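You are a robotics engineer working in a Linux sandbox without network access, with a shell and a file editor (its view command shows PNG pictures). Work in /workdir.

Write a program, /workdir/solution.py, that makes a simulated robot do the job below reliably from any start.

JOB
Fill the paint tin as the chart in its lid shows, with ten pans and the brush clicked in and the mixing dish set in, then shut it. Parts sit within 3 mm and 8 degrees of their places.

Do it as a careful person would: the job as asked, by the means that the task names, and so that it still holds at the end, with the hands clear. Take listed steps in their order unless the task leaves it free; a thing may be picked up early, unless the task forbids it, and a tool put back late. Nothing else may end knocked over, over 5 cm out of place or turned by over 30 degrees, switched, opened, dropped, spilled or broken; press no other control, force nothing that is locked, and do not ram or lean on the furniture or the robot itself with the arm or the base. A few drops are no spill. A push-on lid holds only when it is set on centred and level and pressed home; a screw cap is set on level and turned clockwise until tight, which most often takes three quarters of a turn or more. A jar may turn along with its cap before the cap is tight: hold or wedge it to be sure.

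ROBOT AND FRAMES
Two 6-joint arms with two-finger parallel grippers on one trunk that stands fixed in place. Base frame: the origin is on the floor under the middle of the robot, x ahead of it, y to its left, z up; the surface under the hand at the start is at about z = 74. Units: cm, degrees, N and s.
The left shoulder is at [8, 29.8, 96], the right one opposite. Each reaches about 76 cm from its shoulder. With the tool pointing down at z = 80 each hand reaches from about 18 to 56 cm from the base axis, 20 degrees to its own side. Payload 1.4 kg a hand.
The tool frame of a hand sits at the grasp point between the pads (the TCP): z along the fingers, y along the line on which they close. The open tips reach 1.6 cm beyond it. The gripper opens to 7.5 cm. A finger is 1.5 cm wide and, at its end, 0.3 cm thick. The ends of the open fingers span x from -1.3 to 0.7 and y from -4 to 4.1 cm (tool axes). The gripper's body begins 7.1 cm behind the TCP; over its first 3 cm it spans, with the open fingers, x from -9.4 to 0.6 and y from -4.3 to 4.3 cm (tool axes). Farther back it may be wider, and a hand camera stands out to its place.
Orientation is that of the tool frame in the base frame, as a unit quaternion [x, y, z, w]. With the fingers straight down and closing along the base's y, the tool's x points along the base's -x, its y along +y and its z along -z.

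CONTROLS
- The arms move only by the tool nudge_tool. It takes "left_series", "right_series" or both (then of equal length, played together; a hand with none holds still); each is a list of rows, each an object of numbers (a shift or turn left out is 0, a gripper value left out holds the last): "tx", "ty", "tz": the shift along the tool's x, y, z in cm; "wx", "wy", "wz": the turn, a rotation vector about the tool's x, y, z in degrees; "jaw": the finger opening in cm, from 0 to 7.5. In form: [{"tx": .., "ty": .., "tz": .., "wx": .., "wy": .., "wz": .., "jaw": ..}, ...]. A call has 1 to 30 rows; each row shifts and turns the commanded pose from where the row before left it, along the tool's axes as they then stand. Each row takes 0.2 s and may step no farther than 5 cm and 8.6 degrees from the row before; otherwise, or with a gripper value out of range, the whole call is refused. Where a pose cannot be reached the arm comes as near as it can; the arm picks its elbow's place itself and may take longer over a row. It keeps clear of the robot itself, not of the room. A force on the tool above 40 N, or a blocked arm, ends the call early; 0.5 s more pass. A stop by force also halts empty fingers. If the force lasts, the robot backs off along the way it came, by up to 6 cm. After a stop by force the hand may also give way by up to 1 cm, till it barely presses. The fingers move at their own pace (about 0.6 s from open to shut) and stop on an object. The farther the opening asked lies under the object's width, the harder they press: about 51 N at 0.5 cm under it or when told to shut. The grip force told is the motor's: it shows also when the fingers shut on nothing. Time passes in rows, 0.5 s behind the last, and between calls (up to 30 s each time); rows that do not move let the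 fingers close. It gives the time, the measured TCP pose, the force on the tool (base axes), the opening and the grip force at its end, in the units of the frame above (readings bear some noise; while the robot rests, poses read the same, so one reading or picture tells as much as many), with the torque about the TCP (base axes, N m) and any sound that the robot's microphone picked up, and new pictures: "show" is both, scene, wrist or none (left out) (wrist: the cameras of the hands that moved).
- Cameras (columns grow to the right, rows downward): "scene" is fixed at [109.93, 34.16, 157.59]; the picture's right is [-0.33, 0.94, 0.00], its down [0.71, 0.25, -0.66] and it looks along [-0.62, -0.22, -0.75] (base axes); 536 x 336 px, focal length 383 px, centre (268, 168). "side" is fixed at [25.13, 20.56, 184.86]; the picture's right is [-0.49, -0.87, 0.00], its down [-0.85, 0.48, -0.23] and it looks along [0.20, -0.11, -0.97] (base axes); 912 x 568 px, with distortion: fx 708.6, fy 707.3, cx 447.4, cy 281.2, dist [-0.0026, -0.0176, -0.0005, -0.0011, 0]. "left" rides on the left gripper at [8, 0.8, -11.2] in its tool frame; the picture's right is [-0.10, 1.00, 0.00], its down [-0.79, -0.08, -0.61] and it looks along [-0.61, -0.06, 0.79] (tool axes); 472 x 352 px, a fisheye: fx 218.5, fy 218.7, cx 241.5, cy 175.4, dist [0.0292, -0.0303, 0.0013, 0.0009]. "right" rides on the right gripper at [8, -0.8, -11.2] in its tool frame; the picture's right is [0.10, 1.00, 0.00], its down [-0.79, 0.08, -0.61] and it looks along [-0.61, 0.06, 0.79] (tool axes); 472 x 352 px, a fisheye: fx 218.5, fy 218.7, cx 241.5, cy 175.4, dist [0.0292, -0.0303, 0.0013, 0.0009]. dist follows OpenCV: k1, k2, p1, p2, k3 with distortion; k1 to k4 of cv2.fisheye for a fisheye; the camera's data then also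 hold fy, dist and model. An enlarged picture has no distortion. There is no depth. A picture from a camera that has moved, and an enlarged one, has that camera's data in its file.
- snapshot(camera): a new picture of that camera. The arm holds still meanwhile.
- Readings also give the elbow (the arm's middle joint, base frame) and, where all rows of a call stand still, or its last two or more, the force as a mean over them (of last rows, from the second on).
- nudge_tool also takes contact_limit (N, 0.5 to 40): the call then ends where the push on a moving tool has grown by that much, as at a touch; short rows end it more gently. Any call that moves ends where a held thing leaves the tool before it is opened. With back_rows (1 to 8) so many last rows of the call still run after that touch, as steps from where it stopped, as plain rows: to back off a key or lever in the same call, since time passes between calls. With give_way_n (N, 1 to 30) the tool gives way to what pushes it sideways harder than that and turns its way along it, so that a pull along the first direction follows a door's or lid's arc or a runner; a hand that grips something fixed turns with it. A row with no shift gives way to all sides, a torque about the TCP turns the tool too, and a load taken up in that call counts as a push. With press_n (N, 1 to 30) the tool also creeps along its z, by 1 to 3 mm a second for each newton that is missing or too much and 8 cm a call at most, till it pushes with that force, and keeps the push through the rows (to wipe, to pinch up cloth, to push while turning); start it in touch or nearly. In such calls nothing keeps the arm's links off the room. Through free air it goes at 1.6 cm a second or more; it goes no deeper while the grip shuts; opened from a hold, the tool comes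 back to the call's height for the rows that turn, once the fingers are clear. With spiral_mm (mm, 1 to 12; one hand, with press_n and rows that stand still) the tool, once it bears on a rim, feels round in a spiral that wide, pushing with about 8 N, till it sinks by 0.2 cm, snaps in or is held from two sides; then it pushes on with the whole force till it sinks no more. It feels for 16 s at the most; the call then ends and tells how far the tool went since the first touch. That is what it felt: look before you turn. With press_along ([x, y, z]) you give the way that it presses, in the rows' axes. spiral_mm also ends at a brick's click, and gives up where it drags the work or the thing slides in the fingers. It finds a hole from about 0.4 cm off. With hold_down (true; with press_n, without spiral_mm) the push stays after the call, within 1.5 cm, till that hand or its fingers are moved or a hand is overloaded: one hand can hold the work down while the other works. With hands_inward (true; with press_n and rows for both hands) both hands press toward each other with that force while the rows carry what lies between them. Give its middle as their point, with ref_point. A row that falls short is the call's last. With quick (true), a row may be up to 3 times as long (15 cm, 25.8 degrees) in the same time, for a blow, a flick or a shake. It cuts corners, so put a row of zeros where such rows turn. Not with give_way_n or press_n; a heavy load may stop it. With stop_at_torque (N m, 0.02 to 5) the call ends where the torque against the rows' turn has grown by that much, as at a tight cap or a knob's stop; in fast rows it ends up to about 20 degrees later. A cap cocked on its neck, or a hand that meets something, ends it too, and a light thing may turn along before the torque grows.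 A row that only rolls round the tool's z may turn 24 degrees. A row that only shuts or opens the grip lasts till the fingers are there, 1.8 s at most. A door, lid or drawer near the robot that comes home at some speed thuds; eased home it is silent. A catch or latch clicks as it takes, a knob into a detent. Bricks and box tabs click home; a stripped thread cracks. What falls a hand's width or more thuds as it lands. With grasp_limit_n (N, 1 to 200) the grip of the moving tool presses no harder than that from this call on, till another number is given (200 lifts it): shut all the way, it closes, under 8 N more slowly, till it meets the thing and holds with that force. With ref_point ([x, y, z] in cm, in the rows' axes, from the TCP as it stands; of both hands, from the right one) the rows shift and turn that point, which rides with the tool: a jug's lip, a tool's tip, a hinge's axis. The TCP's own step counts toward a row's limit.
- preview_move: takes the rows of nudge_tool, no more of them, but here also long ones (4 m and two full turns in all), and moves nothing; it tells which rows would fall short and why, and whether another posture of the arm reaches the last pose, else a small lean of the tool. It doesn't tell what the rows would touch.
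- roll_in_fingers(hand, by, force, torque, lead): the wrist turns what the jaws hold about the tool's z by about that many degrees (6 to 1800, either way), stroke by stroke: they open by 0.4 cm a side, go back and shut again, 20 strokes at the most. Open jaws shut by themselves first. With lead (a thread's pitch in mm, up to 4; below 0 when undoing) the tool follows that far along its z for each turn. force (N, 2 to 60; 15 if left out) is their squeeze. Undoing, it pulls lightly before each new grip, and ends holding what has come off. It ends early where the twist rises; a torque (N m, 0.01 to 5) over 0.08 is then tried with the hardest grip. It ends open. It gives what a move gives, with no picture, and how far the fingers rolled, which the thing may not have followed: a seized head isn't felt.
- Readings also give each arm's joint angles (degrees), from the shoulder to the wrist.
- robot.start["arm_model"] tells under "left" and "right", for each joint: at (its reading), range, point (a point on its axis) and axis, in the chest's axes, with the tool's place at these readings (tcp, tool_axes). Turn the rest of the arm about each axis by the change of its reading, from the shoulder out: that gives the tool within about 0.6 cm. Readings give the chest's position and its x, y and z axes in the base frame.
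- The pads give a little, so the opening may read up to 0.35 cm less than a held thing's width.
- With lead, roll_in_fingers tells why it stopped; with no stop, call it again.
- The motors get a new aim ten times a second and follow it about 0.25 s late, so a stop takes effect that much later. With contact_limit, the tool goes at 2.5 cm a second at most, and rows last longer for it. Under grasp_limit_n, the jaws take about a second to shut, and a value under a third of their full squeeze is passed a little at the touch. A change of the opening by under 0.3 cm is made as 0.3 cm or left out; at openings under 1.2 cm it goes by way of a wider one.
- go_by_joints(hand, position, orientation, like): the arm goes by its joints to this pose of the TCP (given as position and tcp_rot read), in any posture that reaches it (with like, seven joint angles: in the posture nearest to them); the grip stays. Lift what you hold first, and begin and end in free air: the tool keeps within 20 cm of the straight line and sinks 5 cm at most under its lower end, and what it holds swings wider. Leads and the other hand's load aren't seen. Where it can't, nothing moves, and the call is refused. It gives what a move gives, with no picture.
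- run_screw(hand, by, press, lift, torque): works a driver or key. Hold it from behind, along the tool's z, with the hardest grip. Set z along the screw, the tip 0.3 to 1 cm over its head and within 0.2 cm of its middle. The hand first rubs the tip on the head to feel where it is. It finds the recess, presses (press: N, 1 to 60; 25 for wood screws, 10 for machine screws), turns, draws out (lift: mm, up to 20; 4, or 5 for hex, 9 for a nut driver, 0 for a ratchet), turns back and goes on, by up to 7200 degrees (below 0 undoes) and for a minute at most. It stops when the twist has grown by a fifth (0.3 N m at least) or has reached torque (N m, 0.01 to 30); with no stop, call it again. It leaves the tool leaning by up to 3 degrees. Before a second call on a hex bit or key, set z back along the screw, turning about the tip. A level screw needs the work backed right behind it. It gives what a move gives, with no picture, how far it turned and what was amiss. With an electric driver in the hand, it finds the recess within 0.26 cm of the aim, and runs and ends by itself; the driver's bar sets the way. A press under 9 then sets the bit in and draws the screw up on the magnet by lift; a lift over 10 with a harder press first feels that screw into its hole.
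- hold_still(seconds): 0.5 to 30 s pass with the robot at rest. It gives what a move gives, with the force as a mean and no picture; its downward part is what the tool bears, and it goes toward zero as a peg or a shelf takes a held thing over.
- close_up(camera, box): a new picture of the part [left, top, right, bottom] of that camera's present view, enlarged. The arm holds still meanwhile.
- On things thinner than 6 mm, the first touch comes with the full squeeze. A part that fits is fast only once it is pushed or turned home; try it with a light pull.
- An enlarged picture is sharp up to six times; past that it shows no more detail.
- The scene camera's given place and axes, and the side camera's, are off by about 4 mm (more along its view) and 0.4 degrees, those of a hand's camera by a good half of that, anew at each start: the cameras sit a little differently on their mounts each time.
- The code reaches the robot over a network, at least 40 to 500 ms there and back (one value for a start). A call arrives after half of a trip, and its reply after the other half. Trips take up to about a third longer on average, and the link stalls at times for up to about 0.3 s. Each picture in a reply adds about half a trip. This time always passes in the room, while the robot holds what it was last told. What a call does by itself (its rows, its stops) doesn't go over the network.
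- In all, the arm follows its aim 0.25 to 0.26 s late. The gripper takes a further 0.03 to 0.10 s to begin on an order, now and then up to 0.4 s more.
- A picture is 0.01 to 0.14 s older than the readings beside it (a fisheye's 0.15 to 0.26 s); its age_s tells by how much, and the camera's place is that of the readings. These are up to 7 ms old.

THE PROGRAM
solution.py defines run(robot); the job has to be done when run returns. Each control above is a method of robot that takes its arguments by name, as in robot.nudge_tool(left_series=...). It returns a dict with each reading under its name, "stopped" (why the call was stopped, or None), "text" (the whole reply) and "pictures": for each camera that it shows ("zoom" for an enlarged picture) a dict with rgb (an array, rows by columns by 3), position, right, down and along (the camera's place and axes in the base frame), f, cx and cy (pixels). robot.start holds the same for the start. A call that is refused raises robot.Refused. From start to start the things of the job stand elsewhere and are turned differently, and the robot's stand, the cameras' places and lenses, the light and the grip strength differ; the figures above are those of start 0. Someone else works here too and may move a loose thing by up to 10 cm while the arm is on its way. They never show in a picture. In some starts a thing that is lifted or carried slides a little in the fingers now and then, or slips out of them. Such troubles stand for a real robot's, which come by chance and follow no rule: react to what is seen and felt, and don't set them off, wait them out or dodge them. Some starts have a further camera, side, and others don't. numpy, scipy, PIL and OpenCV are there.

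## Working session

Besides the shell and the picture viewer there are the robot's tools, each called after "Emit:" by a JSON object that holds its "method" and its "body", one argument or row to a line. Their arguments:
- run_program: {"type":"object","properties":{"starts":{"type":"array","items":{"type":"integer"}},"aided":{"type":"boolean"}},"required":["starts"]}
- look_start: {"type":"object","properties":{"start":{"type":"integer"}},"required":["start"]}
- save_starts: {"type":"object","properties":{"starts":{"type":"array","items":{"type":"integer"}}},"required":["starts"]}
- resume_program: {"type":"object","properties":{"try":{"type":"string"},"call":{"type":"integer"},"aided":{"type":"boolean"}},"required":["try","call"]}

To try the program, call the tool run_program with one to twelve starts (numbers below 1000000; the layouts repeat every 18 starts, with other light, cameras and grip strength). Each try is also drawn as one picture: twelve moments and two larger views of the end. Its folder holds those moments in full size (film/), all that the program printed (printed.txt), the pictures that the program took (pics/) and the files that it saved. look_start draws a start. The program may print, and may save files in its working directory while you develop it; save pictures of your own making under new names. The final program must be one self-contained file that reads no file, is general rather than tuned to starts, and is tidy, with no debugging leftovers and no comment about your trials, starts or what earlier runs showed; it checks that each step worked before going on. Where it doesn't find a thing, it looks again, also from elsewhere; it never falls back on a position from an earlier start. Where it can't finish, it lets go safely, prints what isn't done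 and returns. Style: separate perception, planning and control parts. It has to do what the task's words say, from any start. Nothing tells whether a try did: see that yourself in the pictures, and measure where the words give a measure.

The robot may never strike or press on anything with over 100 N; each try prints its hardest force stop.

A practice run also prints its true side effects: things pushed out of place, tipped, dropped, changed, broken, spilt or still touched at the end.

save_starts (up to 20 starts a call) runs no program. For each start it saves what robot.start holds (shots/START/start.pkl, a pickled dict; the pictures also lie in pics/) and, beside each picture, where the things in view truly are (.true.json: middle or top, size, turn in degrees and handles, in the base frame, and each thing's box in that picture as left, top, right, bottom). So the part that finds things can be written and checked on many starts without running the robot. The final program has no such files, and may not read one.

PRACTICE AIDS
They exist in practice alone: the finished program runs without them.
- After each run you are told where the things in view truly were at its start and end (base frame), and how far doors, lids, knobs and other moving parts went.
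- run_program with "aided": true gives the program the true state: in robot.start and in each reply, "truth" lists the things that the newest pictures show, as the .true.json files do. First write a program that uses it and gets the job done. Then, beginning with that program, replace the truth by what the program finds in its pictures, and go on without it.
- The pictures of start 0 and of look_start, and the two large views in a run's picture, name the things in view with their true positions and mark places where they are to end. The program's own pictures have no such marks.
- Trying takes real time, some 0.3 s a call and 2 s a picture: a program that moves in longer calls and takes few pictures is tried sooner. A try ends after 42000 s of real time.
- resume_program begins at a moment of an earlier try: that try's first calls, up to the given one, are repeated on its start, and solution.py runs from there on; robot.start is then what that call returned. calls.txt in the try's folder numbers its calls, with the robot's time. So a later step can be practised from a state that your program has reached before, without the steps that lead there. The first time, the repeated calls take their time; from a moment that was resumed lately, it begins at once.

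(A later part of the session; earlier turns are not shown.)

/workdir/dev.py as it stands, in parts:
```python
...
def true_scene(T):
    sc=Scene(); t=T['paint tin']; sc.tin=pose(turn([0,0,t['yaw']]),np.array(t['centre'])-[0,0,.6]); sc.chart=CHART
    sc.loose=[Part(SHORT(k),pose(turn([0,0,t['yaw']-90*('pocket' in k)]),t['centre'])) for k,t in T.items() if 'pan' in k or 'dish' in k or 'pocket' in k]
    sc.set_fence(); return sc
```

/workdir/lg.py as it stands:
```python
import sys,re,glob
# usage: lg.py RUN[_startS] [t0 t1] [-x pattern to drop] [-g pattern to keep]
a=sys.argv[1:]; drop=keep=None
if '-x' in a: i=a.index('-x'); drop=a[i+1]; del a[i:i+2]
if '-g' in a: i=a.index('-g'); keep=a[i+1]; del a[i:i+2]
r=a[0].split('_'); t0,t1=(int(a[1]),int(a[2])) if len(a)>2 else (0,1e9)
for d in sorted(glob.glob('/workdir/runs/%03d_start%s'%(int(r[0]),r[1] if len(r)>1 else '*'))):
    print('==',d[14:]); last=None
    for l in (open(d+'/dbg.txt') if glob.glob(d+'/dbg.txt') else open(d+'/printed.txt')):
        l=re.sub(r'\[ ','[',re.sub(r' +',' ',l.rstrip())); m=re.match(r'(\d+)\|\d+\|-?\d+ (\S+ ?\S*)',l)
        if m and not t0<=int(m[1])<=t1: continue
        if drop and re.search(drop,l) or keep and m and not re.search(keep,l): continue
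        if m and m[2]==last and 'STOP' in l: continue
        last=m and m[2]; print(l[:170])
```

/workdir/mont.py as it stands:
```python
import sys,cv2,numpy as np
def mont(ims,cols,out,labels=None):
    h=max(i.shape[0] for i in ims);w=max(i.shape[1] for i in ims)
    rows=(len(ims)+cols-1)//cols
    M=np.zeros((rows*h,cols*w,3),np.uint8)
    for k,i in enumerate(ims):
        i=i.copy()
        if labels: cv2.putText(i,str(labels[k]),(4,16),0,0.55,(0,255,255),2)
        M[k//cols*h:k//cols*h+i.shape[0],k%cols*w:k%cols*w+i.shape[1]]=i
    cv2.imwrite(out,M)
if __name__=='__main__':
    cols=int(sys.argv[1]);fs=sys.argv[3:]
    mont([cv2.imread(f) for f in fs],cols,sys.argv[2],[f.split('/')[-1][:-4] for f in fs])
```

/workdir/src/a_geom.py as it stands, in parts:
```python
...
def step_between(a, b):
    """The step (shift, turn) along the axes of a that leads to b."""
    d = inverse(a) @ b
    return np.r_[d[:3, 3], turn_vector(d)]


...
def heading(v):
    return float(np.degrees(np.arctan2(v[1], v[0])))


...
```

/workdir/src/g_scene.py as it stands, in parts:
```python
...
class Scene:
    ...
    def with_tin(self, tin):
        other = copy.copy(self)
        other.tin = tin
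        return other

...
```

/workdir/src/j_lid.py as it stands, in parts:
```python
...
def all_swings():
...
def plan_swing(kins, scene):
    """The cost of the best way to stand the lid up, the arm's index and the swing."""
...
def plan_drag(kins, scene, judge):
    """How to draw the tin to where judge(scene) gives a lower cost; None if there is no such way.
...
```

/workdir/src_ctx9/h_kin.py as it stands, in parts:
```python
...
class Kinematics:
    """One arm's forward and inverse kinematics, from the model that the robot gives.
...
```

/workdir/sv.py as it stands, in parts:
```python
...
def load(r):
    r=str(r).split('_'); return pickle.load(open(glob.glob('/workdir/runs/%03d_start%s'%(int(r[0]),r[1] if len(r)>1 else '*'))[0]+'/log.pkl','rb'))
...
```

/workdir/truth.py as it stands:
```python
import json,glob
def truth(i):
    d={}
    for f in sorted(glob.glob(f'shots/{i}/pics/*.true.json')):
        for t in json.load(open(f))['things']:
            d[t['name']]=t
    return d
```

```bash
cd /workdir && python3 lg.py 49_13 1345 1392 | cut -c1-240 | head -60; cat src/m_arm.py src/n_hand.py
```

```text
== 049_start13
1347|942|309 see tin (1.00 408 [0.79 -1.57 -0.05 1.13 -0.08 0.59] [-0.01])
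1347|943|310 seated black (1.00 [0.04 0. 0.08 -0.23 0.23 0.26])
1347|944|311 seated blue (1.00 [0.04 0. 0.08 -0.07 0.23 0.26])
1347|945|312 seated brown (1.00 [0.04 0. 0.08 -0.2 0.36 0.76])
1347|946|313 seated brush (0.95 [0.03 -0.02 0.08 0. 0. 0.75])
1347|947|314 seated dish (0.88 [0.04 0. 0.08 0.44 0.03 0.28])
1347|948|315 seated green (1.00 [0.04 0.01 0.08 -0.17 0.4 -0.16])
1347|949|316 seated orange (1.00 [0.04 -0. 0.08 -0.39 0.35 0.24])
1347|950|317 seated pink (1.00 [0.04 0. 0.08 -0.03 -0.26 -0.14])
1347|951|318 seated purple (1.00 [0.03 -0. 0.08 -0.09 -0.27 0.09])
1347|952|319 seated red (1.00 [0.03 -0. 0.08 -0.35 0.33 0.27])
1347|953|320 seated teal (1.00 [0.03 0.01 0.08 0.01 0.42 0.45])
1347|954|321 seated yellow (1.00 [0.04 0. 0.09 -0.31 0.33 -0.65])
1347|954|321 CHECK ()
1347|954|321 FILLED () ()
1352|957|322 see shut None
1352|958|323 see tin (1.00 376 [0.03 -0.05 -0.15 0.06 -0.2 0.02] [0.19])
1352|958|323 LID open False
1355|961|324 see tin (1.00 372 [-0.15 0.18 0.21 -0.22 0.02 -0.41] [0.16])
1355|963|326 spot [56.97 0.23 75.2 ] 7.10 ((green 0.86) (brown 0.84) (teal 0.79) (yellow 0.79) (blue 0.76))
1355|964|327 spot [55.47 17.63 75.2 ] 5.15 ()
1355|964|327 drag (0 [4.65 -5.75 2.19] [2.3 -3.78 -0.29 0.24 -2.02 27.93])
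1361|967|328 see tin (0.99 278 [-0.62 0.69 -1.02 0.39 -0.57 0.15] [-0.06])
1364|969|329 see tin (1.00 271 [-0.13 0.45 0.11 -0.49 -0.01 -0.14] [0.14])
1364|969|329 pinch [0.33 -0.4 0.7 ]
1367|971|330 see tin (1.00 264 [-0.02 0.09 -0.06 0.98 0.11 0.04] [-0.8])
1367|971|330 pinch [0.03 -0.07 0.16]
1369|973|331 see tin (1.00 266 [-0.06 -0.05 -0.11 0.52 -0. 0.02] [-1.39])
1369|973|331 pinch [0.08 -0.14 0.37]
1372|975|332 see tin (1.00 268 [0.07 0.07 0. 0.42 -0.16 -0.04] [-1.7])
1372|975|332 pinch [-0.03 -0.16 0.26]
1375|977|333 see tin (1.00 266 [-0.08 -0.06 -0.07 0.1 0.1 -0.01] [-1.9])
1375|977|333 pinch [0.01 -0.14 0.28]
1378|979|334 see tin (1.00 266 [0.06 0.06 0. 0.23 -0.15 -0.05] [-2.01])
1378|979|334 pinch [-0.08 -0.06 0.2 ]
1380|981|335 see tin (1.00 268 [-0.02 -0.05 0. -0.08 0.08 -0.08] [-2.01])
1380|981|335 pinch [-0.15 -0.07 0.25]
1383|983|336 see tin (1.00 264 [0.02 0.06 -0.02 0.25 -0.05 0.06] [-2.15])
1383|983|336 pinch [-0.02 -0.07 0.22]
1386|985|337 see tin (1.00 266 [0.03 0. -0. -0.05 -0.03 0.02] [-2.09])
1386|985|337 pinch [-0.01 -0.05 0.27]
1388|987|338 see tin (1.00 265 [-0.04 -0.04 -0. -0.11 -0.02 -0.03] [-2.06])
1388|987|338 pinch [0.05 -0.08 0.19]
1390|988|338 swing 30.71 0 [8.75 11.44 2.43] 50 90.00
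# =============================================================================
# Control: one arm
# =============================================================================

ROW_SHIFT, ROW_TURN, CALL_ROWS = 4.5, 8.0, 30

# Per joint: how far friction keeps it from its aim (degrees) and its stiffness (N cm a degree).
PLAY = np.array([0.4, 1.15, 0.65, 0.8, 0.8, 0.6])
STIFFNESS = np.array([140.0, 140.0, 140.0, 17.5, 17.5, 17.5])
SHOULDER = np.eye(6)[1]


def line_between(a, b, shift_step, turn_step=ROW_TURN):
    """Poses from a (left out) to b, on a straight line."""
    run, swing = b[:3, 3] - a[:3, 3], turn_vector(a[:3, :3].T @ b[:3, :3])
    count = max(1, int(np.ceil(max(length(run) / shift_step, length(swing) / turn_step))))
    return [pose(a[:3, :3] @ turn(swing * t), a[:3, 3] + run * t)
            for t in np.arange(1, count + 1) / count]


class Arm:
    """Moves one arm through absolute poses and keeps its newest readings.

    clicked tells whether a click was heard during its moves since that flag was last cleared;
    rested, whether it had time to come to rest before its newest readings.
    """

    def __init__(self, robot, side):
        self.robot, self.side = robot, side
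        self.kin = Kinematics(robot.start, side)
        self.clicked, self.rested = False, True
        self._note(robot.start)
        self.command = self.tool.copy()
        self.lag, self.landings = np.zeros(6), 0

    def _note(self, reply):
        side = self.side
        self.reply = reply
        self.tool = pose(Rotation.from_quat(reply[side + "_tcp_rot"]).as_matrix(), reply[side + "_position"])
        self.jaw, self.squeeze = reply[side + "_grip_width"], reply[side + "_gripper_force"]
        self.force = np.array(reply[side + "_contact_force"])
        self.clicked |= any(line.startswith("heard") and ("snap" in line or "click" in line)
                            for line in reply.get("text", "").splitlines())

    @property
    def joints(self):
        return self.kin.solve(self.tool)

    def play(self, poses, jaw=None, **options):
        """Command the poses, a row each. False if the robot stopped early."""
        rows, last, self.rested = [], self.command, False
        for target in poses:
            for m in line_between(last, target, ROW_SHIFT):
                row = dict(zip(("tx", "ty", "tz", "wx", "wy", "wz"), map(float, step_between(last, m))))
                rows.append(row if jaw is None else {**row, "jaw": float(jaw)})
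                last = m
        for first in range(0, len(rows), CALL_ROWS):
            series = {self.side + "_series": rows[first:first + CALL_ROWS]}
            self._note(self.robot.nudge_tool(**series, **options))
            if self.reply["stopped"] or "out of reach" in self.reply["text"]:
                self.command = self.tool.copy()
                return False
        self.command = last
        return True

    def play_joints(self, path, **options):
        path = np.clip(path, self.kin.low + 0.5, self.kin.high - 0.5)
        return self.play([self.kin.forward(joints) for joints in path], **options)

    def glide(self, target, step=3.5, **options):
        return self.play(line_between(self.command, target, step) + [target], **options)

    def grip(self, jaw, **options):
        return self.play([self.command], jaw=jaw, **options)

    def route(self, target, fence):
        """Poses through free air to a target: by the joints, at evenly changing height, round fence and plate."""
        ends = np.array([self.command, target])
        start, end = self.kin.solve(ends)
        count = int(np.ceil(max(length(ends[1, :3, 3] - ends[0, :3, 3]) / 3.2, np.abs(end - start).max() / 6.5, 1)))
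        path = []
        for t in np.arange(1, count) / count:
            tool = self.kin.forward(start + t * (end - start))
            tool[2, 3] = ends[:, 2, 3] @ [1 - t, t]
            if fence is not None:
                excess = beyond_fence(fence, tool) - beyond_fence(fence, ends).max()
                tool[:3, 3] -= fence[0] * np.clip(excess, 0.0, 10.0 * np.sin(np.pi * t))
            outward = unit((tool[:3, 3] - self.kin.shoulder) * [1, 1, 0])
            wanted = min(3.5, self.kin.clearance(ends).min() + 8.0 * np.sin(np.pi * t))
            options = np.array([pose(position=outward * away) @ tool for away in np.arange(0.0, 15.0, 0.5)])
            path.append(options[np.argmax(self.kin.clearance(options) >= wanted)])
        return path + [target] * 2

    def travel(self, target, fence=None, **options):
        """Go through free air to a pose; after a stop, go on from a little higher and nearer."""
        for _ in range(3):
            arrived = self.play(self.route(target, fence), **options)
            if arrived or not self.reply["stopped"]:
                break
            inward = unit((self.kin.shoulder - self.tool[:3, 3]) * [1, 1, 0])
            self.glide(pose(position=2.0 * (UP + inward)) @ self.tool, step=1.0)
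        self.resync()
        return arrived

    def resync(self):
        """Name the commanded pose outright, so that the rows' rounding does not add up."""
        try:
            self._note(self.robot.go_by_joints(
                hand=self.side, position=self.command[:3, 3].tolist(),
                orientation=Rotation.from_matrix(self.command[:3, :3]).as_quat().tolist(),
                like=np.insert(self.kin.solve(self.command), 2, 0.0).tolist()))
            stopped = self.reply["stopped"]
        except self.robot.Refused:
            stopped = True
        if stopped:
            self.command = self.tool.copy()
        self.landings, self.rested = min(self.landings, 1), True

    def land(self, target, rise, **options):
        """Come down onto a pose so that each joint arrives from one side, its friction made up for."""
        if not self.kin.reaches(target):
            return False
        goal = self.kin.solve(target)
        jacobian = self.kin.jacobian(goal)
        way = np.array([1.0, -1.0, -1.0, 1.0, -np.sign(jacobian[:, 0] @ jacobian[:, 4]) or 1.0, 1.0])
        lead = way * (2 * PLAY + [0.5, 1, 1, 1.5, 1.2, 1.5])
        lead[1] = rise / jacobian[2, 1] - 2 * PLAY[1]
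        end = goal - way * PLAY + self.lag
        haste = np.array([3, 1, 3, 1.5, 3, 3])
        path = [end + lead * [0, 1, 0, 0, 0, 0]] * 2 + [end + lead] * 3
        path += [end + lead * np.clip(1 - t * haste, 0, 1) for t in (1 / 3, 2 / 3, 1, 1)]
        arrived = self.play_joints(path, **options)
        miss = self.joints - goal
        if arrived and np.abs(miss).max() < 2.5:
            self.landings += 1
            self.lag = np.clip(self.lag - miss / min(self.landings, 5), -2.0, 2.0)
        return arrived

    def swung(self, joints, drop):
        """The joints after the shoulder alone has lowered the tool by so much."""
        joints = np.array(joints)
        joints[1] += drop / -self.kin.jacobian(joints)[2, 1]
        return joints

    def aim(self, target, height, **options):
        """Hover at a height from which the shoulder alone would lower the tool to a pose."""
        return self.land(self.kin.forward(self.swung(self.kin.solve(target), -height)), 1.2, **options)

    def sunk_to(self, target):
        """Where the tool would be if the shoulder alone lowered it to the height of a pose."""
        joints = self.joints
        for _ in range(2):
            joints = self.swung(joints, (self.kin.forward(joints) - target)[2, 3])
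        return self.kin.forward(joints)

    def sink(self, drop, pace=0.5):
        """Lower the tool, or raise it, by the shoulder alone, while friction holds the other joints."""
        end = self.swung(self.joints, drop) + self.lag + SHOULDER * PLAY * np.sign(drop)
        run = SHOULDER * (self.kin.solve(self.command) - end)
        return self.play_joints([end + run * t for t in np.linspace(1, 0, int(abs(drop) / pace) + 3)[1:]] + [end])

    def feel_down(self, most):
        """Lower the tool until it rests on something; the farther out, the longer the steps have to be."""
        top, step = self.tool[2, 3], max(1.0, -1.5 * self.kin.jacobian(self.joints)[2, 1])
        while top - self.tool[2, 3] < most:
            height = self.tool[2, 3]
            if not self.sink(step) or height - self.tool[2, 3] < 0.35:
                return True
        return False

    def press(self, direction, point, forces):
        """Push with a point that is in touch, a row for each force, bending each joint by its share."""
        joints = self.joints
        give = np.degrees(self.kin.jacobian(joints, point).T @ direction) / STIFFNESS
        return self.play_joints([joints + self.lag + SHOULDER * PLAY + give * force for force in forces])

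    def relax(self):
        """Stop pushing, without moving."""
        return self.play_joints([self.joints + self.lag] * 2)

    def rise(self, height):
        """Lift the tool straight up from where it is."""
        start, goal = self.kin.forward(self.joints + self.lag), self.tool[2, 3] + height
        path = self.kin.solve([shift(z=z) @ start for z in np.linspace(0, height, int(height / 1.3) + 2)[1:]])
        if not self.play_joints(np.vstack([path, path[-1]]) - SHOULDER * PLAY) or self.tool[2, 3] < goal - 2.0:
            dbg('RISE', goal - self.tool[2, 3])
            self.command = self.tool.copy()
            self.glide(shift(z=height) @ self.tool)
            self.resync()

    def follow(self, poses, **options):
        """Go along a smooth path, each joint aimed ahead by as much as friction holds it back."""
        path = self.kin.solve([self.tool] + list(poses))
        ahead = PLAY * np.tanh(np.gradient(path, axis=0) / 0.15)
        return self.play_joints((path + ahead + self.lag)[1:], **options)
# =============================================================================
# Control: an arm with its camera and fingers
# =============================================================================

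FULL_GRIP = 200


class Hand(Arm):
    """An arm that also takes pictures, each placed where the arm's readings put its camera."""

    def __init__(self, robot, side):
        super().__init__(robot, side)
        self.lens = View(robot.start["pictures"][side])
        self.given_mount = self.mount = inverse(self.tool) @ self.lens.pose
        self.outward = 1.0 if side == "left" else -1.0
        self.partner, self.parked = None, False

    def station(self, azimuth, radius, height, tilt):
        """A pose in the air in front of the shoulder; the azimuth counts away from the other arm."""
        azimuth *= self.outward
        place = self.kin.shoulder + radius * turn([0, 0, azimuth])[:, 0]
        return pose(hand_turn(azimuth, tilt), [*place[:2], height])

    def park(self, fence=None):
        if not self.parked:
            self.parked = self.travel(self.station(38, 24, 100, 0), fence)

    def go(self, target, fence=None, **options):
        """Travel to a pose, once the other arm is out of the way."""
        self.partner.park(fence)
        self.parked = False
        return self.travel(target, fence, **options)

    @property
    def holding(self):
        return self.jaw > 0.5 and self.squeeze > 3.0

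    def let_go(self, room):
        """Stop pushing, open the fingers by so much and draw them up."""
        self.relax()
        self.grip(min(self.jaw + room, 7.5))
        self.sink(-1.2)
        self.rise(HOVER - 1.2)

    def free(self):
        """Put down what the fingers still hold, and lift them clear."""
        if not self.parked:
            if self.holding:
                self.feel_down(30.0)
            self.let_go(1.4)
            self.grip(7.5, grasp_limit_n=FULL_GRIP)

    def _view(self, picture):
        """A picture's pose shows how far the arm has crept; at rest it is tied to the readings anew."""
        view = View(picture)
        if self.rested:
            self.given_mount = inverse(self.tool) @ view.pose
        self.tool = view.pose @ inverse(self.given_mount)
        view.pose = self.tool @ self.mount
        cover_hand(view, self.tool, self.jaw, 0.12)
        cover_box(view, self.kin.plate * [1, -1, 1] - [PLATE_DEPTH, 0, PLATE_THICKNESS], self.kin.plate)
        dbg('view', view)
        return view

    def look(self):
        return self._view(self.robot.snapshot(camera=self.side)["pictures"][self.side])

    def zoom(self, point, half):
        """An enlarged picture of what lies within half (cm) of a point."""
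        lens = self.lens
        lens.pose = self.tool @ self.mount
        reach = np.clip(half * lens.focal[0] / length(point - lens.position), 8, lens.size.min() / 2 - 1)
        middle = np.clip(lens.project(point), reach, lens.size - reach)
        box = [int(round(v)) for v in (*(middle - reach), *(middle + reach))]
        return self._view(self.robot.close_up(camera=self.side, box=box)["pictures"]["zoom"])

    def calibrate(self):
        """Find the camera's place on the hand from a picture of the fingers."""
        for azimuth, height in ((15, 96), (0, 90), (30, 92), (-15, 94)):
            self.go(self.station(azimuth, 26, height, 0), jaw=3.4)
            self.look()
            self.mount = self.given_mount
            view = self.zoom(apply(self.tool, [0, 0, 0.5]), 3.6)
            fit = fit_fingers(view, self.tool, self.jaw)
            dbg('fingers', fit.share, step_between(self.tool, fit.pose)[:3])
            if fit.share > 0.68:
                self.mount = inverse(fit.pose) @ view.pose
                return


def make_hands(robot):
    left, right = Hand(robot, "left"), Hand(robot, "right")
    left.partner, right.partner = right, left
    right.park()
    return left, right


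def nearest_hand(hands, place):
    return min(hands, key=lambda hand: length(place - hand.kin.shoulder))
```

```bash
cd /workdir && cat > t72.py <<'EOF'
from dev import *
import time,sys
st=pickle.load(open('shots/3/start.pkl','rb'))
K=[Kinematics(st,h) for h in('left','right')]
extra=float(sys.argv[1]); limit=float(sys.argv[2])
for w in all_swings():
    if w.pivot: w.cost+=extra
for s in range(18):
    sc=true_scene(truth(s)); t0=time.time()
    sc.loose=[p for p in sc.loose if p.name in('white','grey')]
    c,i,w=plan_swing(K,sc); out=f'{s:2d} tin {np.round(sc.tin[:2,3])} yaw {heading(sc.tin[:3,0]):.0f} cost {c:.1f} arm {i} pivot {w.pivot} end {w.angles[-1]} {np.round(w.pinches[0][:2,3],1)}'
    if c>limit:
        p=plan_drag(K,sc,lambda sc:plan_swing(K,sc)[0])
        if p is None: out+=' NO DRAG'
        else:
            c,i,w=plan_swing(K,sc.with_tin(p[2])); out+=f' drag {np.round(step_between(sc.tin,p[2]),1)[[0,1,5]]} by {np.round(p[1][:3,3],1)} -> cost {c:.1f} arm {i} pivot {w.pivot} end {w.angles[-1]}'
    print(out,round(time.time()-t0),flush=True)
EOF
python3 t72.py 0 9 > v/a.txt & python3 t72.py 12 12 > v/b.txt; wait; cat v/a.txt v/b.txt
```

```text
 0 tin [44. 14.] yaw 58 cost 3.5 arm 1 pivot 0 end 100.0 [ 3.7 17.6] 0
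 1 tin [31. 27.] yaw 45 cost 21.1 arm 0 pivot 10 end 100.0 [ 8.8 11.8] drag [  0.4  -2.5 -28. ] by [-4.6 -5.8  2.2] -> cost 2.5 arm 0 pivot 10 end 100.0 1
 2 tin [44.  6.] yaw 2 cost 4.6 arm 0 pivot 20 end 100.0 [-8.8 11.8] 0
 3 tin [41. 19.] yaw -133 cost 3.5 arm 1 pivot 0 end 100.0 [ 0.8 17.6] 0
 4 tin [52. 13.] yaw -170 cost 6.3 arm 0 pivot 0 end 90.0 [-3.7 17.6] 0
 5 tin [40. 10.] yaw -171 cost 17.9 arm 1 pivot 30 end 90.0 [ 8.8 11.8] drag [ -2.8   0.7 -28. ] by [-4.4 -5.8  2.2] -> cost 1.4 arm 0 pivot 0 end 100.0 1
 6 tin [42. 12.] yaw 14 cost 3.8 arm 0 pivot 20 end 100.0 [-8.8 11.8] 0
 7 tin [45.  7.] yaw 87 cost 38.1 arm 0 pivot 60 end 90.0 [ 8.8 11.3] drag [ -2.5  -3.8 -28. ] by [-4.9 -5.8  2.3] -> cost 7.3 arm 1 pivot 0 end 90.0 1
 8 tin [47.  9.] yaw 94 cost 30.9 arm 0 pivot 50 end 90.0 [ 8.8 11.4] drag [ 2.5 -3.8 28. ] by [ 4.7 -5.8  2.2] -> cost 6.8 arm 0 pivot 30 end 100.0 1
 9 tin [53.  9.] yaw 91 cost inf arm 0 pivot 30 end 90.0 [-8.8 11.2] drag [ -4.9   2.6 -56. ] by [-8.8 12.1  2.4] -> cost 1.9 arm 1 pivot 0 end 100.0 1
10 tin [43. 14.] yaw 91 cost 25.8 arm 0 pivot 70 end 100.0 [ 8.8 11.2] drag [ -2.8  -3.8 -28. ] by [ 4.6 -5.8  2.2] -> cost 6.0 arm 1 pivot 0 end 90.0 1
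11 tin [39. -7.] yaw -5 cost 17.4 arm 0 pivot 30 end 90.0 [-8.8 11.8] drag [  1.7   1.1 -28. ] by [-4.6 -5.8  2.2] -> cost 2.5 arm 0 pivot 10 end 100.0 1
12 tin [44. 10.] yaw 94 cost 23.4 arm 0 pivot 60 end 100.0 [ 8.8 11.3] drag [  1.4  -4.1 -28. ] by [ 4.6 -5.8  2.2] -> cost 7.8 arm 1 pivot 0 end 90.0 1
13 tin [48.  9.] yaw 93 cost 28.3 arm 0 pivot 40 end 90.0 [ 8.8 11.6] drag [ 2.5 -3.8 28. ] by [ 4.7 -5.8  2.2] -> cost 7.4 arm 0 pivot 30 end 100.0 1
14 tin [51.  9.] yaw 112 cost 17.5 arm 0 pivot 30 end 90.0 [ 8.8 11.8] drag [ 2.8  0.7 28. ] by [ 4.7 -5.8  2.2] -> cost 2.2 arm 0 pivot 10 end 100.0 1
15 tin [48.  7.] yaw -90 cost inf arm 0 pivot 30 end 90.0 [-8.8 11.2] drag [ -2.8  -3.8 -28. ] by [-4.6 -5.8  2.2] -> cost 4.0 arm 1 pivot 0 end 90.0 1
16 tin [48.  2.] yaw -90 cost inf arm 0 pivot 30 end 90.0 [-8.8 11.2] drag [ -2.8  -3.8 -28. ] by [-4.6 -5.8  2.2] -> cost 4.1 arm 1 pivot 0 end 90.0 1
17 tin [48. 12.] yaw -90 cost inf arm 0 pivot 30 end 90.0 [-8.8 11.2] drag [ -2.8  -3.8 -28. ] by [-4.6 -5.8  2.2] -> cost 2.6 arm 1 pivot 0 end 100.0 1
 0 tin [44. 14.] yaw 58 cost 3.5 arm 1 pivot 0 end 100.0 [ 3.7 17.6] 0
 1 tin [31. 27.] yaw 45 cost 23.2 arm 0 pivot 0 end 90.0 [ 8.8 11.8] drag [  0.4  -2.5 -28. ] by [-4.6 -5.8  2.2] -> cost 2.8 arm 0 pivot 0 end 100.0 1
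 2 tin [44.  6.] yaw 2 cost 16.6 arm 0 pivot 20 end 100.0 [-8.8 11.8] drag [ 2.8  0.7 28. ] by [-4.7 -5.8  2.2] -> cost 2.2 arm 1 pivot 0 end 100.0 1
 3 tin [41. 19.] yaw -133 cost 3.5 arm 1 pivot 0 end 100.0 [ 0.8 17.6] 0
 4 tin [52. 13.] yaw -170 cost 6.3 arm 0 pivot 0 end 90.0 [-3.7 17.6] 0
 5 tin [40. 10.] yaw -171 cost 29.9 arm 1 pivot 30 end 90.0 [ 8.8 11.8] drag [ -2.8   0.7 -28. ] by [-4.4 -5.8  2.2] -> cost 1.4 arm 0 pivot 0 end 100.0 1
 6 tin [42. 12.] yaw 14 cost 15.8 arm 0 pivot 20 end 100.0 [-8.8 11.8] drag [1.1 4.4 0. ] by [-4.6 -5.8  2.2] -> cost 4.5 arm 0 pivot 0 end 90.0 1
 7 tin [45.  7.] yaw 87 cost 50.1 arm 0 pivot 60 end 90.0 [ 8.8 11.3] drag [ -2.5  -3.8 -28. ] by [-4.9 -5.8  2.3] -> cost 7.3 arm 1 pivot 0 end 90.0 1
 8 tin [47.  9.] yaw 94 cost 42.9 arm 0 pivot 50 end 90.0 [ 8.8 11.4] drag [ -5.2  -1.9 -56. ] by [-4.4 17.6  2.4] -> cost 2.0 arm 1 pivot 0 end 100.0 1
 9 tin [53.  9.] yaw 91 cost inf arm 0 pivot 30 end 90.0 [-8.8 11.2] drag [ -4.9   2.6 -56. ] by [-8.8 12.1  2.4] -> cost 1.9 arm 1 pivot 0 end 100.0 1
10 tin [43. 14.] yaw 91 cost 37.8 arm 0 pivot 70 end 100.0 [ 8.8 11.2] drag [ -2.8  -3.8 -28. ] by [ 4.6 -5.8  2.2] -> cost 6.0 arm 1 pivot 0 end 90.0 1
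11 tin [39. -7.] yaw -5 cost 29.4 arm 0 pivot 30 end 90.0 [-8.8 11.8] drag [ 7.3  1.1 28. ] by [-4.6 -5.8  2.2] -> cost 3.3 arm 1 pivot 0 end 90.0 1
12 tin [44. 10.] yaw 94 cost 35.4 arm 0 pivot 60 end 100.0 [ 8.8 11.3] drag [  1.4  -4.1 -28. ] by [ 4.6 -5.8  2.2] -> cost 7.8 arm 1 pivot 0 end 90.0 1
13 tin [48.  9.] yaw 93 cost 40.3 arm 0 pivot 40 end 90.0 [ 8.8 11.6] drag [ 4.7 -1.9 56. ] by [ 4.7 -5.8  2.2] -> cost 3.8 arm 0 pivot 0 end 90.0 1
14 tin [51.  9.] yaw 112 cost 29.5 arm 0 pivot 30 end 90.0 [ 8.8 11.8] drag [ 2.8  0.7 28. ] by [ 4.7 -5.8  2.2] -> cost 4.5 arm 0 pivot 0 end 90.0 1
15 tin [48.  7.] yaw -90 cost inf arm 0 pivot 30 end 90.0 [-8.8 11.2] drag [ -2.8  -3.8 -28. ] by [-4.6 -5.8  2.2] -> cost 4.0 arm 1 pivot 0 end 90.0 1
16 tin [48.  2.] yaw -90 cost inf arm 0 pivot 30 end 90.0 [-8.8 11.2] drag [ -2.8  -3.8 -28. ] by [-4.6 -5.8  2.2] -> cost 4.1 arm 1 pivot 0 end 90.0 1
17 tin [48. 12.] yaw -90 cost inf arm 0 pivot 30 end 90.0 [-8.8 11.2] drag [ -2.8  -3.8 -28. ] by [-4.6 -5.8  2.2] -> cost 2.6 arm 1 pivot 0 end 100.0 1
```

```bash
cd /workdir && cat src/g_scene.py src/i_grasp.py src/h_kin.py
```

```text
# =============================================================================
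# Perception: what is known of the table
# =============================================================================


class Scene:
    """The tin, the loose parts and the parts already in the tin, as last seen."""

    def __init__(self):
        self.tin, self.raised, self.chart = None, 0.0, None
        self.loose, self.seated = [], set()
        self.fence, self.rest = None, None
        self.failures, self.lost_at = [], {}
        self.searches, self.misses = collections.Counter(), collections.Counter()

    @property
    def seats(self):
        """Each part's pose in the tin, in the order of the leaflet: two rows, dish, brush."""
        seats = {}
        for row in (range(5), range(5, 10)):
            for i in sorted(row, key=lambda i: length(apply(self.tin, [*CELLS[i], 0])[:2])):
                seats[self.chart[i]] = shift(*CELLS[i], TIN_FLOOR + PAN_HALF[2])
        return {**seats, "dish": DISH_SEAT, "brush": BRUSH_SEAT}

    def with_tin(self, tin):
        other = copy.copy(self)
        other.tin = tin
        return other

    def get(self, name):
        return max((part for part in self.loose if part.name == name), key=lambda part: part.share, default=None)

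    def stand_in(self, name, within=np.inf):
        """The toppled pan, its paint not in sight, that is most likely the one of this name; or None.

        With within, it has to lie so near to where that pan was lost.
        """
        def away(part):
            return part.apart(self.lost_at[name]) if name in self.lost_at else 100.0

        blanks = [part for part in self.loose if part.name == "blank" and name in self.chart and away(part) < within
                  and part.position @ self.fence[0] < self.fence[1] + 5.0]
        return max(blanks, key=lambda part: part.share + 0.5 * (abs(part.pose[2, 2]) < 0.6) - away(part) / 20.0,
                   default=None)

    def missing(self):
        return [name for name in self.seats if name not in self.seated and self.get(name) is None]

    def forget(self, part):
        self.loose = [other for other in self.loose if other.name != part.name or other.apart(part.position) > 3.0]

    def seat(self, name):
        self.seated.add(name)
        self.loose = [part for part in self.loose if part.name != name or not self.on_tin(part.position, 1.0)]

    def in_seat(self, part):
        return part.name in self.seats and part.apart((self.tin @ self.seats[part.name])[:3, 3]) < 0.6

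    def on_tin(self, place, margin):
        x, y, _ = apply(inverse(self.tin), place)
        return abs(x) < TIN_HALF[0] + margin and abs(y - TIN_HALF[1]) < 2 * TIN_HALF[1] + margin

    def absorb(self, parts, tin_too=False):
        """Take in newly seen parts; those on the tin only if asked."""
        for part in parts:
            if self.on_tin(part.position, 0.0) and not (tin_too and self.is_stray(part)):
                continue
            if part.name == "blank" and any(other.name != "blank" and other.distance(part.position) < 1.5
                                            for other in self.loose):
                continue
            self.loose = [other for other in self.loose if other.apart(part.position) >
                          (5.0 if other.name == part.name != "blank" else 1.5 + (other.name == "blank"))]
            self.loose.append(part)

    def is_stray(self, part):
        """Whether what is seen on the tin is a loose part, and neither a seated one nor a patch of the chart."""
        if part.name in (*self.seated, "blank") or any(part.apart(other.position) < 0.8 for other in self.seated_parts()):
            return False
        if apply(inverse(self.tin), part.position)[1] < TIN_HALF[1]:
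            return True
        patches = [apply(self.tin, [x, LID_Y + y, CHART_Z]) for (x, y), name in zip(CELLS, self.chart) if name == part.name]
        return part.share > (0.9 if any(part.apart(patch) < 1.0 for patch in patches) else 0.75)

    def seated_parts(self):
        return [Part(name, self.tin @ seat) for name, seat in self.seats.items() if name in self.seated]

    def obstacles(self, part):
        """Boxes that the fingers have to keep clear of when they take a part."""
        boxes = [other for other in self.loose if other.name != "blank" and other.apart(part.position) > 1.0]
        for middle in (0.0, LID_Y):
            for a, b, _ in rectangle_sides([0, middle, TIN_RIM / 2], *(TIN_HALF - 0.15), 0.0):
                half = np.abs(b - a) / 2 + [0.15, 0.15, TIN_RIM / 2]
                boxes.append(Part("wall", self.tin @ pose(position=(a + b) / 2), half=half))
        return [box for box in boxes + self.seated_parts() if box.distance(part.position) < 8.0]

    def set_fence(self):
        """Take the strip in which the parts lie as known ground; the leaflet stands beyond it."""
        points = np.concatenate([part.corners for part in self.loose if part.name in self.seats])[:, :2]
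        middle, (a, b), angle = cv2.minAreaRect(points.astype(np.float32))
        normal = turn([0, 0, angle + 90 * (a > b)])[:, 0]
        normal *= np.sign(normal[:2] @ middle)
        self.fence = normal, float(np.max(points @ normal[:2])) + 1.5
# =============================================================================
# Planning: how to take a part, and where to put it down on the way
# =============================================================================

HOVER = 5.0
TILTS = (-26, -18, -10, -3, 4, 11, 18, 25, 32, 38)
FAR_TILTS = (43, 48, 52)
DRAG_COST, DETOUR_COST = 6.0, 7.0
LEAFLET_SLOPE = 0.27

# Outer points of the gripper's body, its camera and the wrist, in the tool's frame.
HAND_POINTS = np.array([[x, y, -7.1] for x in (-9.4, 0.6) for y in (-4.3, 4.3)]
                       + [[10.4, y, -12.0] for y in (-2.5, 2.5)]
                       + [[12.5, 0.0, -16.6], [-9.0, -4.0, -17.0], [-9.0, 4.0, -17.0]])


def unlikeness(tool, tools):
    """About the angle, in radians, by which each of many poses is turned from a given one."""
    return np.sqrt(np.maximum(3.0 - np.sum(tool[:3, :3] * tools[..., :3, :3], axis=(-1, -2)), 0.0))


def beyond_fence(fence, tools):
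    """How far the hand reaches into the space where the leaflet may stand."""
    if fence is None:
        return np.zeros(np.shape(tools)[:-2])
    points = carried(tools, HAND_POINTS)
    return np.maximum((points @ fence[0] - fence[1] - LEAFLET_SLOPE * (points[..., 2] - TABLE_Z)).max(-1), 0.0)


def finger_points(opening, ups=(0.0, 0.5, 1.0, 1.6)):
    return np.array([[x, side * (opening / 2 + y), TIP_Z - up] for up in ups for side in (-1, 1)
                     for x in (-0.6 - 0.75 * up, 0.6) for y in (0.0, 0.28 + 0.18 * up)])


def grasp_tool(tilt, lean, opening, depth):
    """The tool round the origin, closing along y, with its lowest corner a depth below."""
    level = pose(hand_turn(0, tilt)) @ shift(0.1 - np.clip(tilt / 70, -0.5, 0.55), 0, -TIP_Z)
    lowest = apply(spin(x=lean) @ level, finger_points(opening, (0.0,)))[:, 2].min()
    return spin(x=lean) @ shift(z=-(depth + lowest) / np.cos(np.radians(lean))) @ level


class Grasp:
    """A way to take a part. tool is in the part's frame; lying has z up and y across the fingers."""

    def __init__(self, lying, width, depth, tilt, lean=0.0, twist=0.0, fits_seat=False):
        self.lying, self.width, self.tilt, self.lean, self.fits_seat = lying, width, tilt, lean, fits_seat
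        twisted = np.radians(abs(twist))
        self.opening = width / np.cos(twisted) + 1.3 * np.tan(twisted) + (1.7 if width > 1.5 else 0.9)
        self.tool = lying @ spin(z=twist) @ grasp_tool(tilt, lean, self.opening, depth)
        self.cost = ((tilt - 6) / 24) ** 2 + (lean / 9) ** 2 + (twist / 20) ** 2

    def miss(self, part, tool):
        """How far a tool is from this grasp, as a share of what may be allowed."""
        error = (tool[:3, 3] - (part.pose @ self.tool)[:3, 3]) @ (part.pose @ self.lying)[:3, :3]
        return float(np.max(np.abs(error) / [0.25, 0.45 if self.width > 1.5 else 0.2, 0.12]))


def grasps_of(part):
    """All the ways to take a part as it lies."""
    if part.name == "brush":
        return [Grasp(shift(y=-0.9) @ spin(z=yaw) @ shift(y=lean / 200), 0.9, 0.36, tilt, lean, fits_seat=True)
                for yaw in (-90, 90) for tilt in TILTS[1:-2] for lean in range(-32, 33, 4)]
    axis = int(np.argmax(np.abs(part.pose[2, :3])))
    up = np.eye(3)[axis] * np.sign(part.pose[2, axis])
    grasps = []
    for across, sign in itertools.product({0, 1, 2} - {axis}, (-1, 1)):
        closing, width = np.eye(3)[across] * sign, 2 * part.half[across]
        if width > 6.0:
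            continue
        lying = pose(np.column_stack([np.cross(closing, up), closing, up]))
        if up[2] > 0 and across == (part.name != "dish"):
            grasps += [Grasp(lying, width, part.half[2] - 0.46, tilt, fits_seat=True) for tilt in TILTS]
        grasps += [Grasp(lying, width, 0.25 if axis == 2 else 0.0, tilt, lean, twist) for tilt in TILTS + FAR_TILTS
                   for lean in (-8, 0, 8) for twist in (-40, -20, 0, 20, 40)]
    return grasps


def pose_cost(kin, tools, fence=None):
    """The cost of bringing the tool down to each of these poses."""
    return ((kin.strain(tools) + kin.strain(shift(z=HOVER) @ tools)) / 2
            + (beyond_fence(fence, tools) / 2.0) ** 2)


def take_costs(kin, scene, part, grasps):
    tools = part.pose @ np.array([grasp.tool for grasp in grasps])
    fingers = carried(tools, np.array([finger_points(grasp.opening) for grasp in grasps]))
    ground = part.corners[:, 2].min()
    costs = pose_cost(kin, tools, scene.fence) + [grasp.cost for grasp in grasps]
    costs += (np.maximum(ground + 0.05 - fingers[..., 2].min(-1), 0.0) / 0.07) ** 2
    costs += (np.maximum(ground + 2.5 - carried(tools, HAND_POINTS)[..., 2].min(-1), 0.0) / 0.5) ** 2
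    for box in scene.obstacles(part):
        costs += (np.maximum(0.5 - box.distance(fingers).min(-1), 0.0) / 0.13) ** 2
    for failed in scene.failures:
        if part.apart(failed[:3, 3]) < 3.5:
            costs += np.maximum(2.5 - 4.0 * unlikeness(failed, tools), 0.0)
    return costs


def roll_of(tool):
    """How far a tool, given in the brush's frame, leans round the brush."""
    return np.degrees(np.arctan2(-tool[0, 2], -tool[2, 2]))


def in_fingers(part, tool):
    """The part in the tool's frame, once the fingers have closed on it."""
    held = inverse(tool) @ part.pose
    held[1, 3] = 0.0
    return part.at(held @ spin(y=roll_of(inverse(held))) if part.name == "brush" else held)


def seat_choices(name, seat, tool):
    """The poses in the tin that count as seated for a part held by this tool (in its frame)."""
    if name == "brush":
        return [(seat @ spin(y=lean - roll_of(tool)), (lean / 7) ** 2) for lean in (0, -7, 7, -14, 14)]
    return [(seat, 0.0), (seat @ spin(z=180), 0.0)]


def plan_seat(kin, scene, name, tool):
    """The cost and the pose in the tin of the best way to seat a part held by this tool."""
    seats, costs = zip(*seat_choices(name, scene.seats[name], tool))
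    costs = pose_cost(kin, scene.tin @ np.array(seats) @ tool) + costs
    return costs.min(), seats[int(costs.argmin())]


def seat_costs(kin, scene, name, grasps):
    """The cost of seating a part with each grasp; dearer for an arm that has missed this seat before."""
    costs = np.array([plan_seat(kin, scene, name, grasp.tool)[0] + ((grasp.tilt - 5) / 24) ** 2
                      if grasp.fits_seat and name in scene.seats else np.inf for grasp in grasps])
    return costs + np.maximum(DRAG_COST - costs, 0.0) * (1.0 - 0.4 ** scene.misses[kin, name])


def seating_grasps(name):
    return [grasp for grasp in grasps_of(Part(name, shift())) if grasp.fits_seat and not grasp.lean]


def seating_cost(kins, scene, name):
    """How hard a part's seat is to reach for the arm that reaches it best."""
    return min(seat_costs(kin, scene, name, seating_grasps(name)).min() for kin in kins)


def filling_cost(kins, scene):
    """How hard the empty seats are to reach, where the tin stands."""
    return 4.0 * max(seating_cost(kins, scene, name) for name in scene.seats if name not in scene.seated)


def righting_tilts(grasp):
    """The tilts at which a toppled pan, taken by this grasp, falls toward upright when set down."""
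    paint = grasp.lying[2, :3]
    if paint[2] < -0.5:
        return [tilt for tilt in TILTS + FAR_TILTS[:2] if abs(tilt - grasp.tilt) >= 70]
    return [tilt for tilt in TILTS if (tilt - grasp.tilt) * paint[0] >= 44]


def plan_grasp(kin, scene, part, near=None):
    """The cost of the best grasp of a part, the grasp, and whether it leads straight to the seat.

    Of grasps that are about as good, one turned like the tool pose near is chosen.
    """
    grasps = grasps_of(part)
    if not part.upright:
        grasps = [grasp for grasp in grasps if righting_tilts(grasp)] or grasps
    onward = seat_costs(kin, scene, part.name, grasps)
    costs = take_costs(kin, scene, part, grasps) + np.minimum(onward, DETOUR_COST)
    if near is not None:
        costs += unlikeness(near, part.pose @ np.array([grasp.tool for grasp in grasps]))
    best = int(np.argmin(costs))
    return costs[best], grasps[best], bool(onward[best] < DETOUR_COST)


def righting_holds(grasp):
    """The tool's possible poses, in the frame of a pan lying flat, when it puts a toppled pan down."""
    if not righting_tilts(grasp):
        return [inverse(grasp.lying) @ grasp.tool]
    across = spin(z=90 * (grasp.width < 2.5))
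    return [across @ grasp_tool(tilt, 0, grasp.width, -0.3) for tilt in righting_tilts(grasp)]


def free_places(scene):
    """Places among the parts that nothing known is near."""
    normal, far = scene.fence
    along = np.cross(UP, normal)
    middle = scene.tin[:3, 3] @ along
    places = np.array([normal * (far - back) + along * (middle + side) + LYING_Z * UP
                       for back in np.arange(6.0, 36.0, 2.5) for side in np.arange(-30.0, 30.1, 2.5)])
    clear = np.array([not scene.on_tin(place, 5.5) for place in places])
    for part in scene.loose:
        clear &= part.distance(places) > (4.0 if part.name == "blank" else 5.0)
    return places[clear]


def plan_set_downs(kin, kins, scene, name, holds):
    """Tool poses, best first, that put a part down where one of the arms can take it to its seat.

    holds lists the tool's possible poses in the frame of the part lying upright.
    """
    places = free_places(scene)
    lies = np.array([pose(turn([0, 0, yaw]), place) for place in places for yaw in range(0, 360, 15)])
    grasps = seating_grasps(name)
    onward = np.full(len(lies), 30.0)
    for other in kins:
        for grasp, cost in zip(grasps, seat_costs(other, scene, name, grasps)):
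            if cost < DETOUR_COST:
                onward = np.minimum(onward, cost + grasp.cost + pose_cost(other, lies @ grasp.tool, scene.fence))
    back = scene.fence[1] - lies[:, :3, 3] @ scene.fence[0]
    onward += ((back - 16.0) / 10.0) ** 2 + np.linalg.norm((lies - scene.tin)[:, :2, 3], axis=1) / 40.0
    costs = np.array([onward + pose_cost(kin, lies @ hold, scene.fence) for hold in holds])
    plans = []
    while len(plans) < 8 and np.isfinite(costs).any():
        hold, lie = np.unravel_index(np.argmin(costs), costs.shape)
        plans.append((lies[lie], holds[hold]))
        costs[:, np.linalg.norm((lies - lies[lie])[:, :2, 3], axis=1) < 3.0] = np.inf
    return plans


def within_reach(kin, scene, part):
    """The part; or, if it seems to lie just beyond reach, the part drawn a little nearer."""
    if part.apart(kin.shoulder) < 60.0 or np.isfinite(plan_grasp(kin, scene, part)[0]):
        return part
    return part.at(pose(position=3.0 * unit((kin.shoulder - part.position) * [1, 1, 0])) @ part.pose)
# =============================================================================
# Planning: the arm's kinematics
# =============================================================================

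MOVING_JOINTS = [0, 1, 3, 4, 5, 6]
SQUARE_POSTURE = np.array([0.0, 0.0, 90.0, 90.0, 90.0, 0.0])
DOWN = np.diag([-1.0, 1.0, -1.0])
LEAST_BEND = 19.0

# The plate that carries the arms: its upper front corner from the left shoulder, its depth and thickness.
PLATE_CORNER, PLATE_DEPTH, PLATE_THICKNESS = np.array([10.0, 13.4, -10.0]), 24.0, 6.0

# Balls (x, y, z, radius) in the tool's frame round the fingers, the gripper, the camera and its line of sight.
HAND_BALLS = np.array([[x, y, z, radius] for x, z, radius in ((-1.2, -2.0, 1.2), (-1.4, -8.6, 2.5), (-7.4, -8.6, 2.5))
                       for y in (-2.3, 2.3)] + [[-4.4, 0.0, -14.0, 3.5], [9.5, 0.0, -13.5, 2.5]]
                      + [[0.72 * back, 0.0, -back, 0.0] for back in (4.0, 7.0, 9.5)])


def hand_turn(yaw, tilt=0.0):
    """The tool pointing down, turned about the vertical, its tips swung away from its camera."""
    return turn([0, 0, yaw]) @ turn([0, -tilt, 0]) @ DOWN


class Kinematics:
    """One arm's forward and inverse kinematics, from the model that the robot gives.

    The joints are: swivel, shoulder, elbow, wrist pitch, wrist yaw and roll.
    """

    def __init__(self, start, hand):
        model = start["arm_model"][hand]
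        chest = pose(np.array(start["chest axes"]).T, start["chest position"])
        self.home = np.array(model["at"])[MOVING_JOINTS]
        self.low, self.high = np.array(model["range"])[MOVING_JOINTS].T
        self.points = apply(chest, np.array(model["point"])[MOVING_JOINTS])
        self.axes = unit(np.array(model["axis"])[MOVING_JOINTS] @ chest[:3, :3].T)
        u, _, vt = np.linalg.svd(np.array(model["tool_axes"]).T)
        self.tool = chest @ pose(u @ vt, model["tcp"])

        tool, points, axes = self.chain(SQUARE_POSTURE)
        self.shoulder = np.r_[points[0, :2], points[1, 2]]
        self.facing = heading(points[3] - points[0])
        ahead = turn([0, 0, self.facing])[:, 0]
        wrist = np.r_[points[5, :2], points[4, 2]]
        self.wrist = apply(inverse(tool), wrist)
        self.offset = (points[1] - points[0]) @ ahead
        self.links = [length(b - a) for a, b in zip(points[1:4], [*points[2:4], wrist])]
        self.plate = np.abs(self.shoulder) + PLATE_CORNER
        self.straight = 90.0 - angle_between(points[3] - points[2], UP)
        self.signs = np.sign([axes[0, 2], axes[4] @ ahead, axes[5] @ tool[:3, 2]])

    def chain(self, joints):
        """The tool's pose, and a point on and the direction of each joint's axis."""
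        rotation, offset = np.eye(3), np.zeros(3)
        points, axes = np.empty((6, 3)), np.empty((6, 3))
        for i in range(6):
            points[i], axes[i] = rotation @ self.points[i] + offset, rotation @ self.axes[i]
            rotation = rotation @ turn(self.axes[i] * (joints[i] - self.home[i]))
            offset = points[i] - rotation @ self.points[i]
        return pose(rotation, offset) @ self.tool, points, axes

    def forward(self, joints):
        return self.chain(joints)[0]

    def jacobian(self, joints, point=None):
        """The shift of the TCP, or of a given point, per degree of each joint."""
        tool, points, axes = self.chain(joints)
        return np.radians(np.cross(axes, (tool[:3, 3] if point is None else point) - points)).T

    def solve(self, tools):
        """The joints, elbow up, for one pose or many; too far a pose gives a straight arm."""
        tools = np.asarray(tools)
        wrist = tools[..., :3, :3] @ self.wrist + tools[..., :3, 3] - self.shoulder
        swivel = np.arctan2(wrist[..., 1], wrist[..., 0])

        def in_plane(v):
            c, s = np.cos(swivel), np.sin(swivel)
            return v[..., 0] * c + v[..., 1] * s, v[..., 1] * c - v[..., 0] * s, v[..., 2]

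        out, side, up = in_plane(tools[..., :3, 2])
        pitch, yaw = np.arctan2(out, up) % (2 * np.pi), np.arcsin(np.clip(side, -1, 1))
        out, side, up = in_plane(tools[..., :3, 1])
        roll = np.arctan2(up * np.sin(pitch) - out * np.cos(pitch),
                          side * np.cos(yaw) - (out * np.sin(pitch) + up * np.cos(pitch)) * np.sin(yaw))
        upper, fore, hand = self.links
        out = np.hypot(wrist[..., 0], wrist[..., 1]) - self.offset - hand * np.sin(pitch)
        up = wrist[..., 2] - hand * np.cos(pitch)
        bend = np.arccos(np.clip((out ** 2 + up ** 2 - upper ** 2 - fore ** 2) / (2 * upper * fore), -1, 1))
        lift = np.arctan2(out, up) - np.arctan2(fore * np.sin(bend), upper + fore * np.cos(bend))
        swivel, lift, bend, pitch, yaw, roll = np.degrees([swivel, lift, bend, pitch, yaw, roll])
        elbow = bend + self.straight
        return np.stack([self.signs[0] * (swivel - self.facing), lift, elbow, pitch - lift - elbow,
                         90.0 + self.signs[1] * yaw, self.signs[2] * roll], -1)

    def reaches(self, tool):
        joints = self.solve(tool)
        return bool(np.all(joints > self.low + 1.0) and np.all(joints < self.high - 1.0) and joints[2] > LEAST_BEND - 3.0)

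    def off_plate(self, points):
        """How far points are from the plate that carries the arms, and from the space under it."""
        return np.linalg.norm(np.maximum(np.abs(points) - self.plate, 0.0), axis=-1)

    def clearance(self, tools):
        """How far the hand keeps from the plate."""
        return (self.off_plate(carried(tools, HAND_BALLS[:, :3])) - HAND_BALLS[:, 3]).min(-1)

    def strain(self, tools):
        """A cost for poses near the arm's limits or near the plate; infinite for those beyond them."""
        joints, clearance = self.solve(tools), self.clearance(tools)
        margin = np.minimum(joints - self.low, self.high - joints).min(-1)
        elbow = joints[..., 2]
        cost = (np.maximum(10.0 - margin, 0.0) / 4 + (np.maximum(42.0 - elbow, 0.0) / 12) ** 2
                + 1.6 * np.maximum(3.0 - clearance, 0.0) ** 2)
        return np.where((margin > 3.0) & (elbow > LEAST_BEND) & (clearance > 0.3), cost, np.inf)
```

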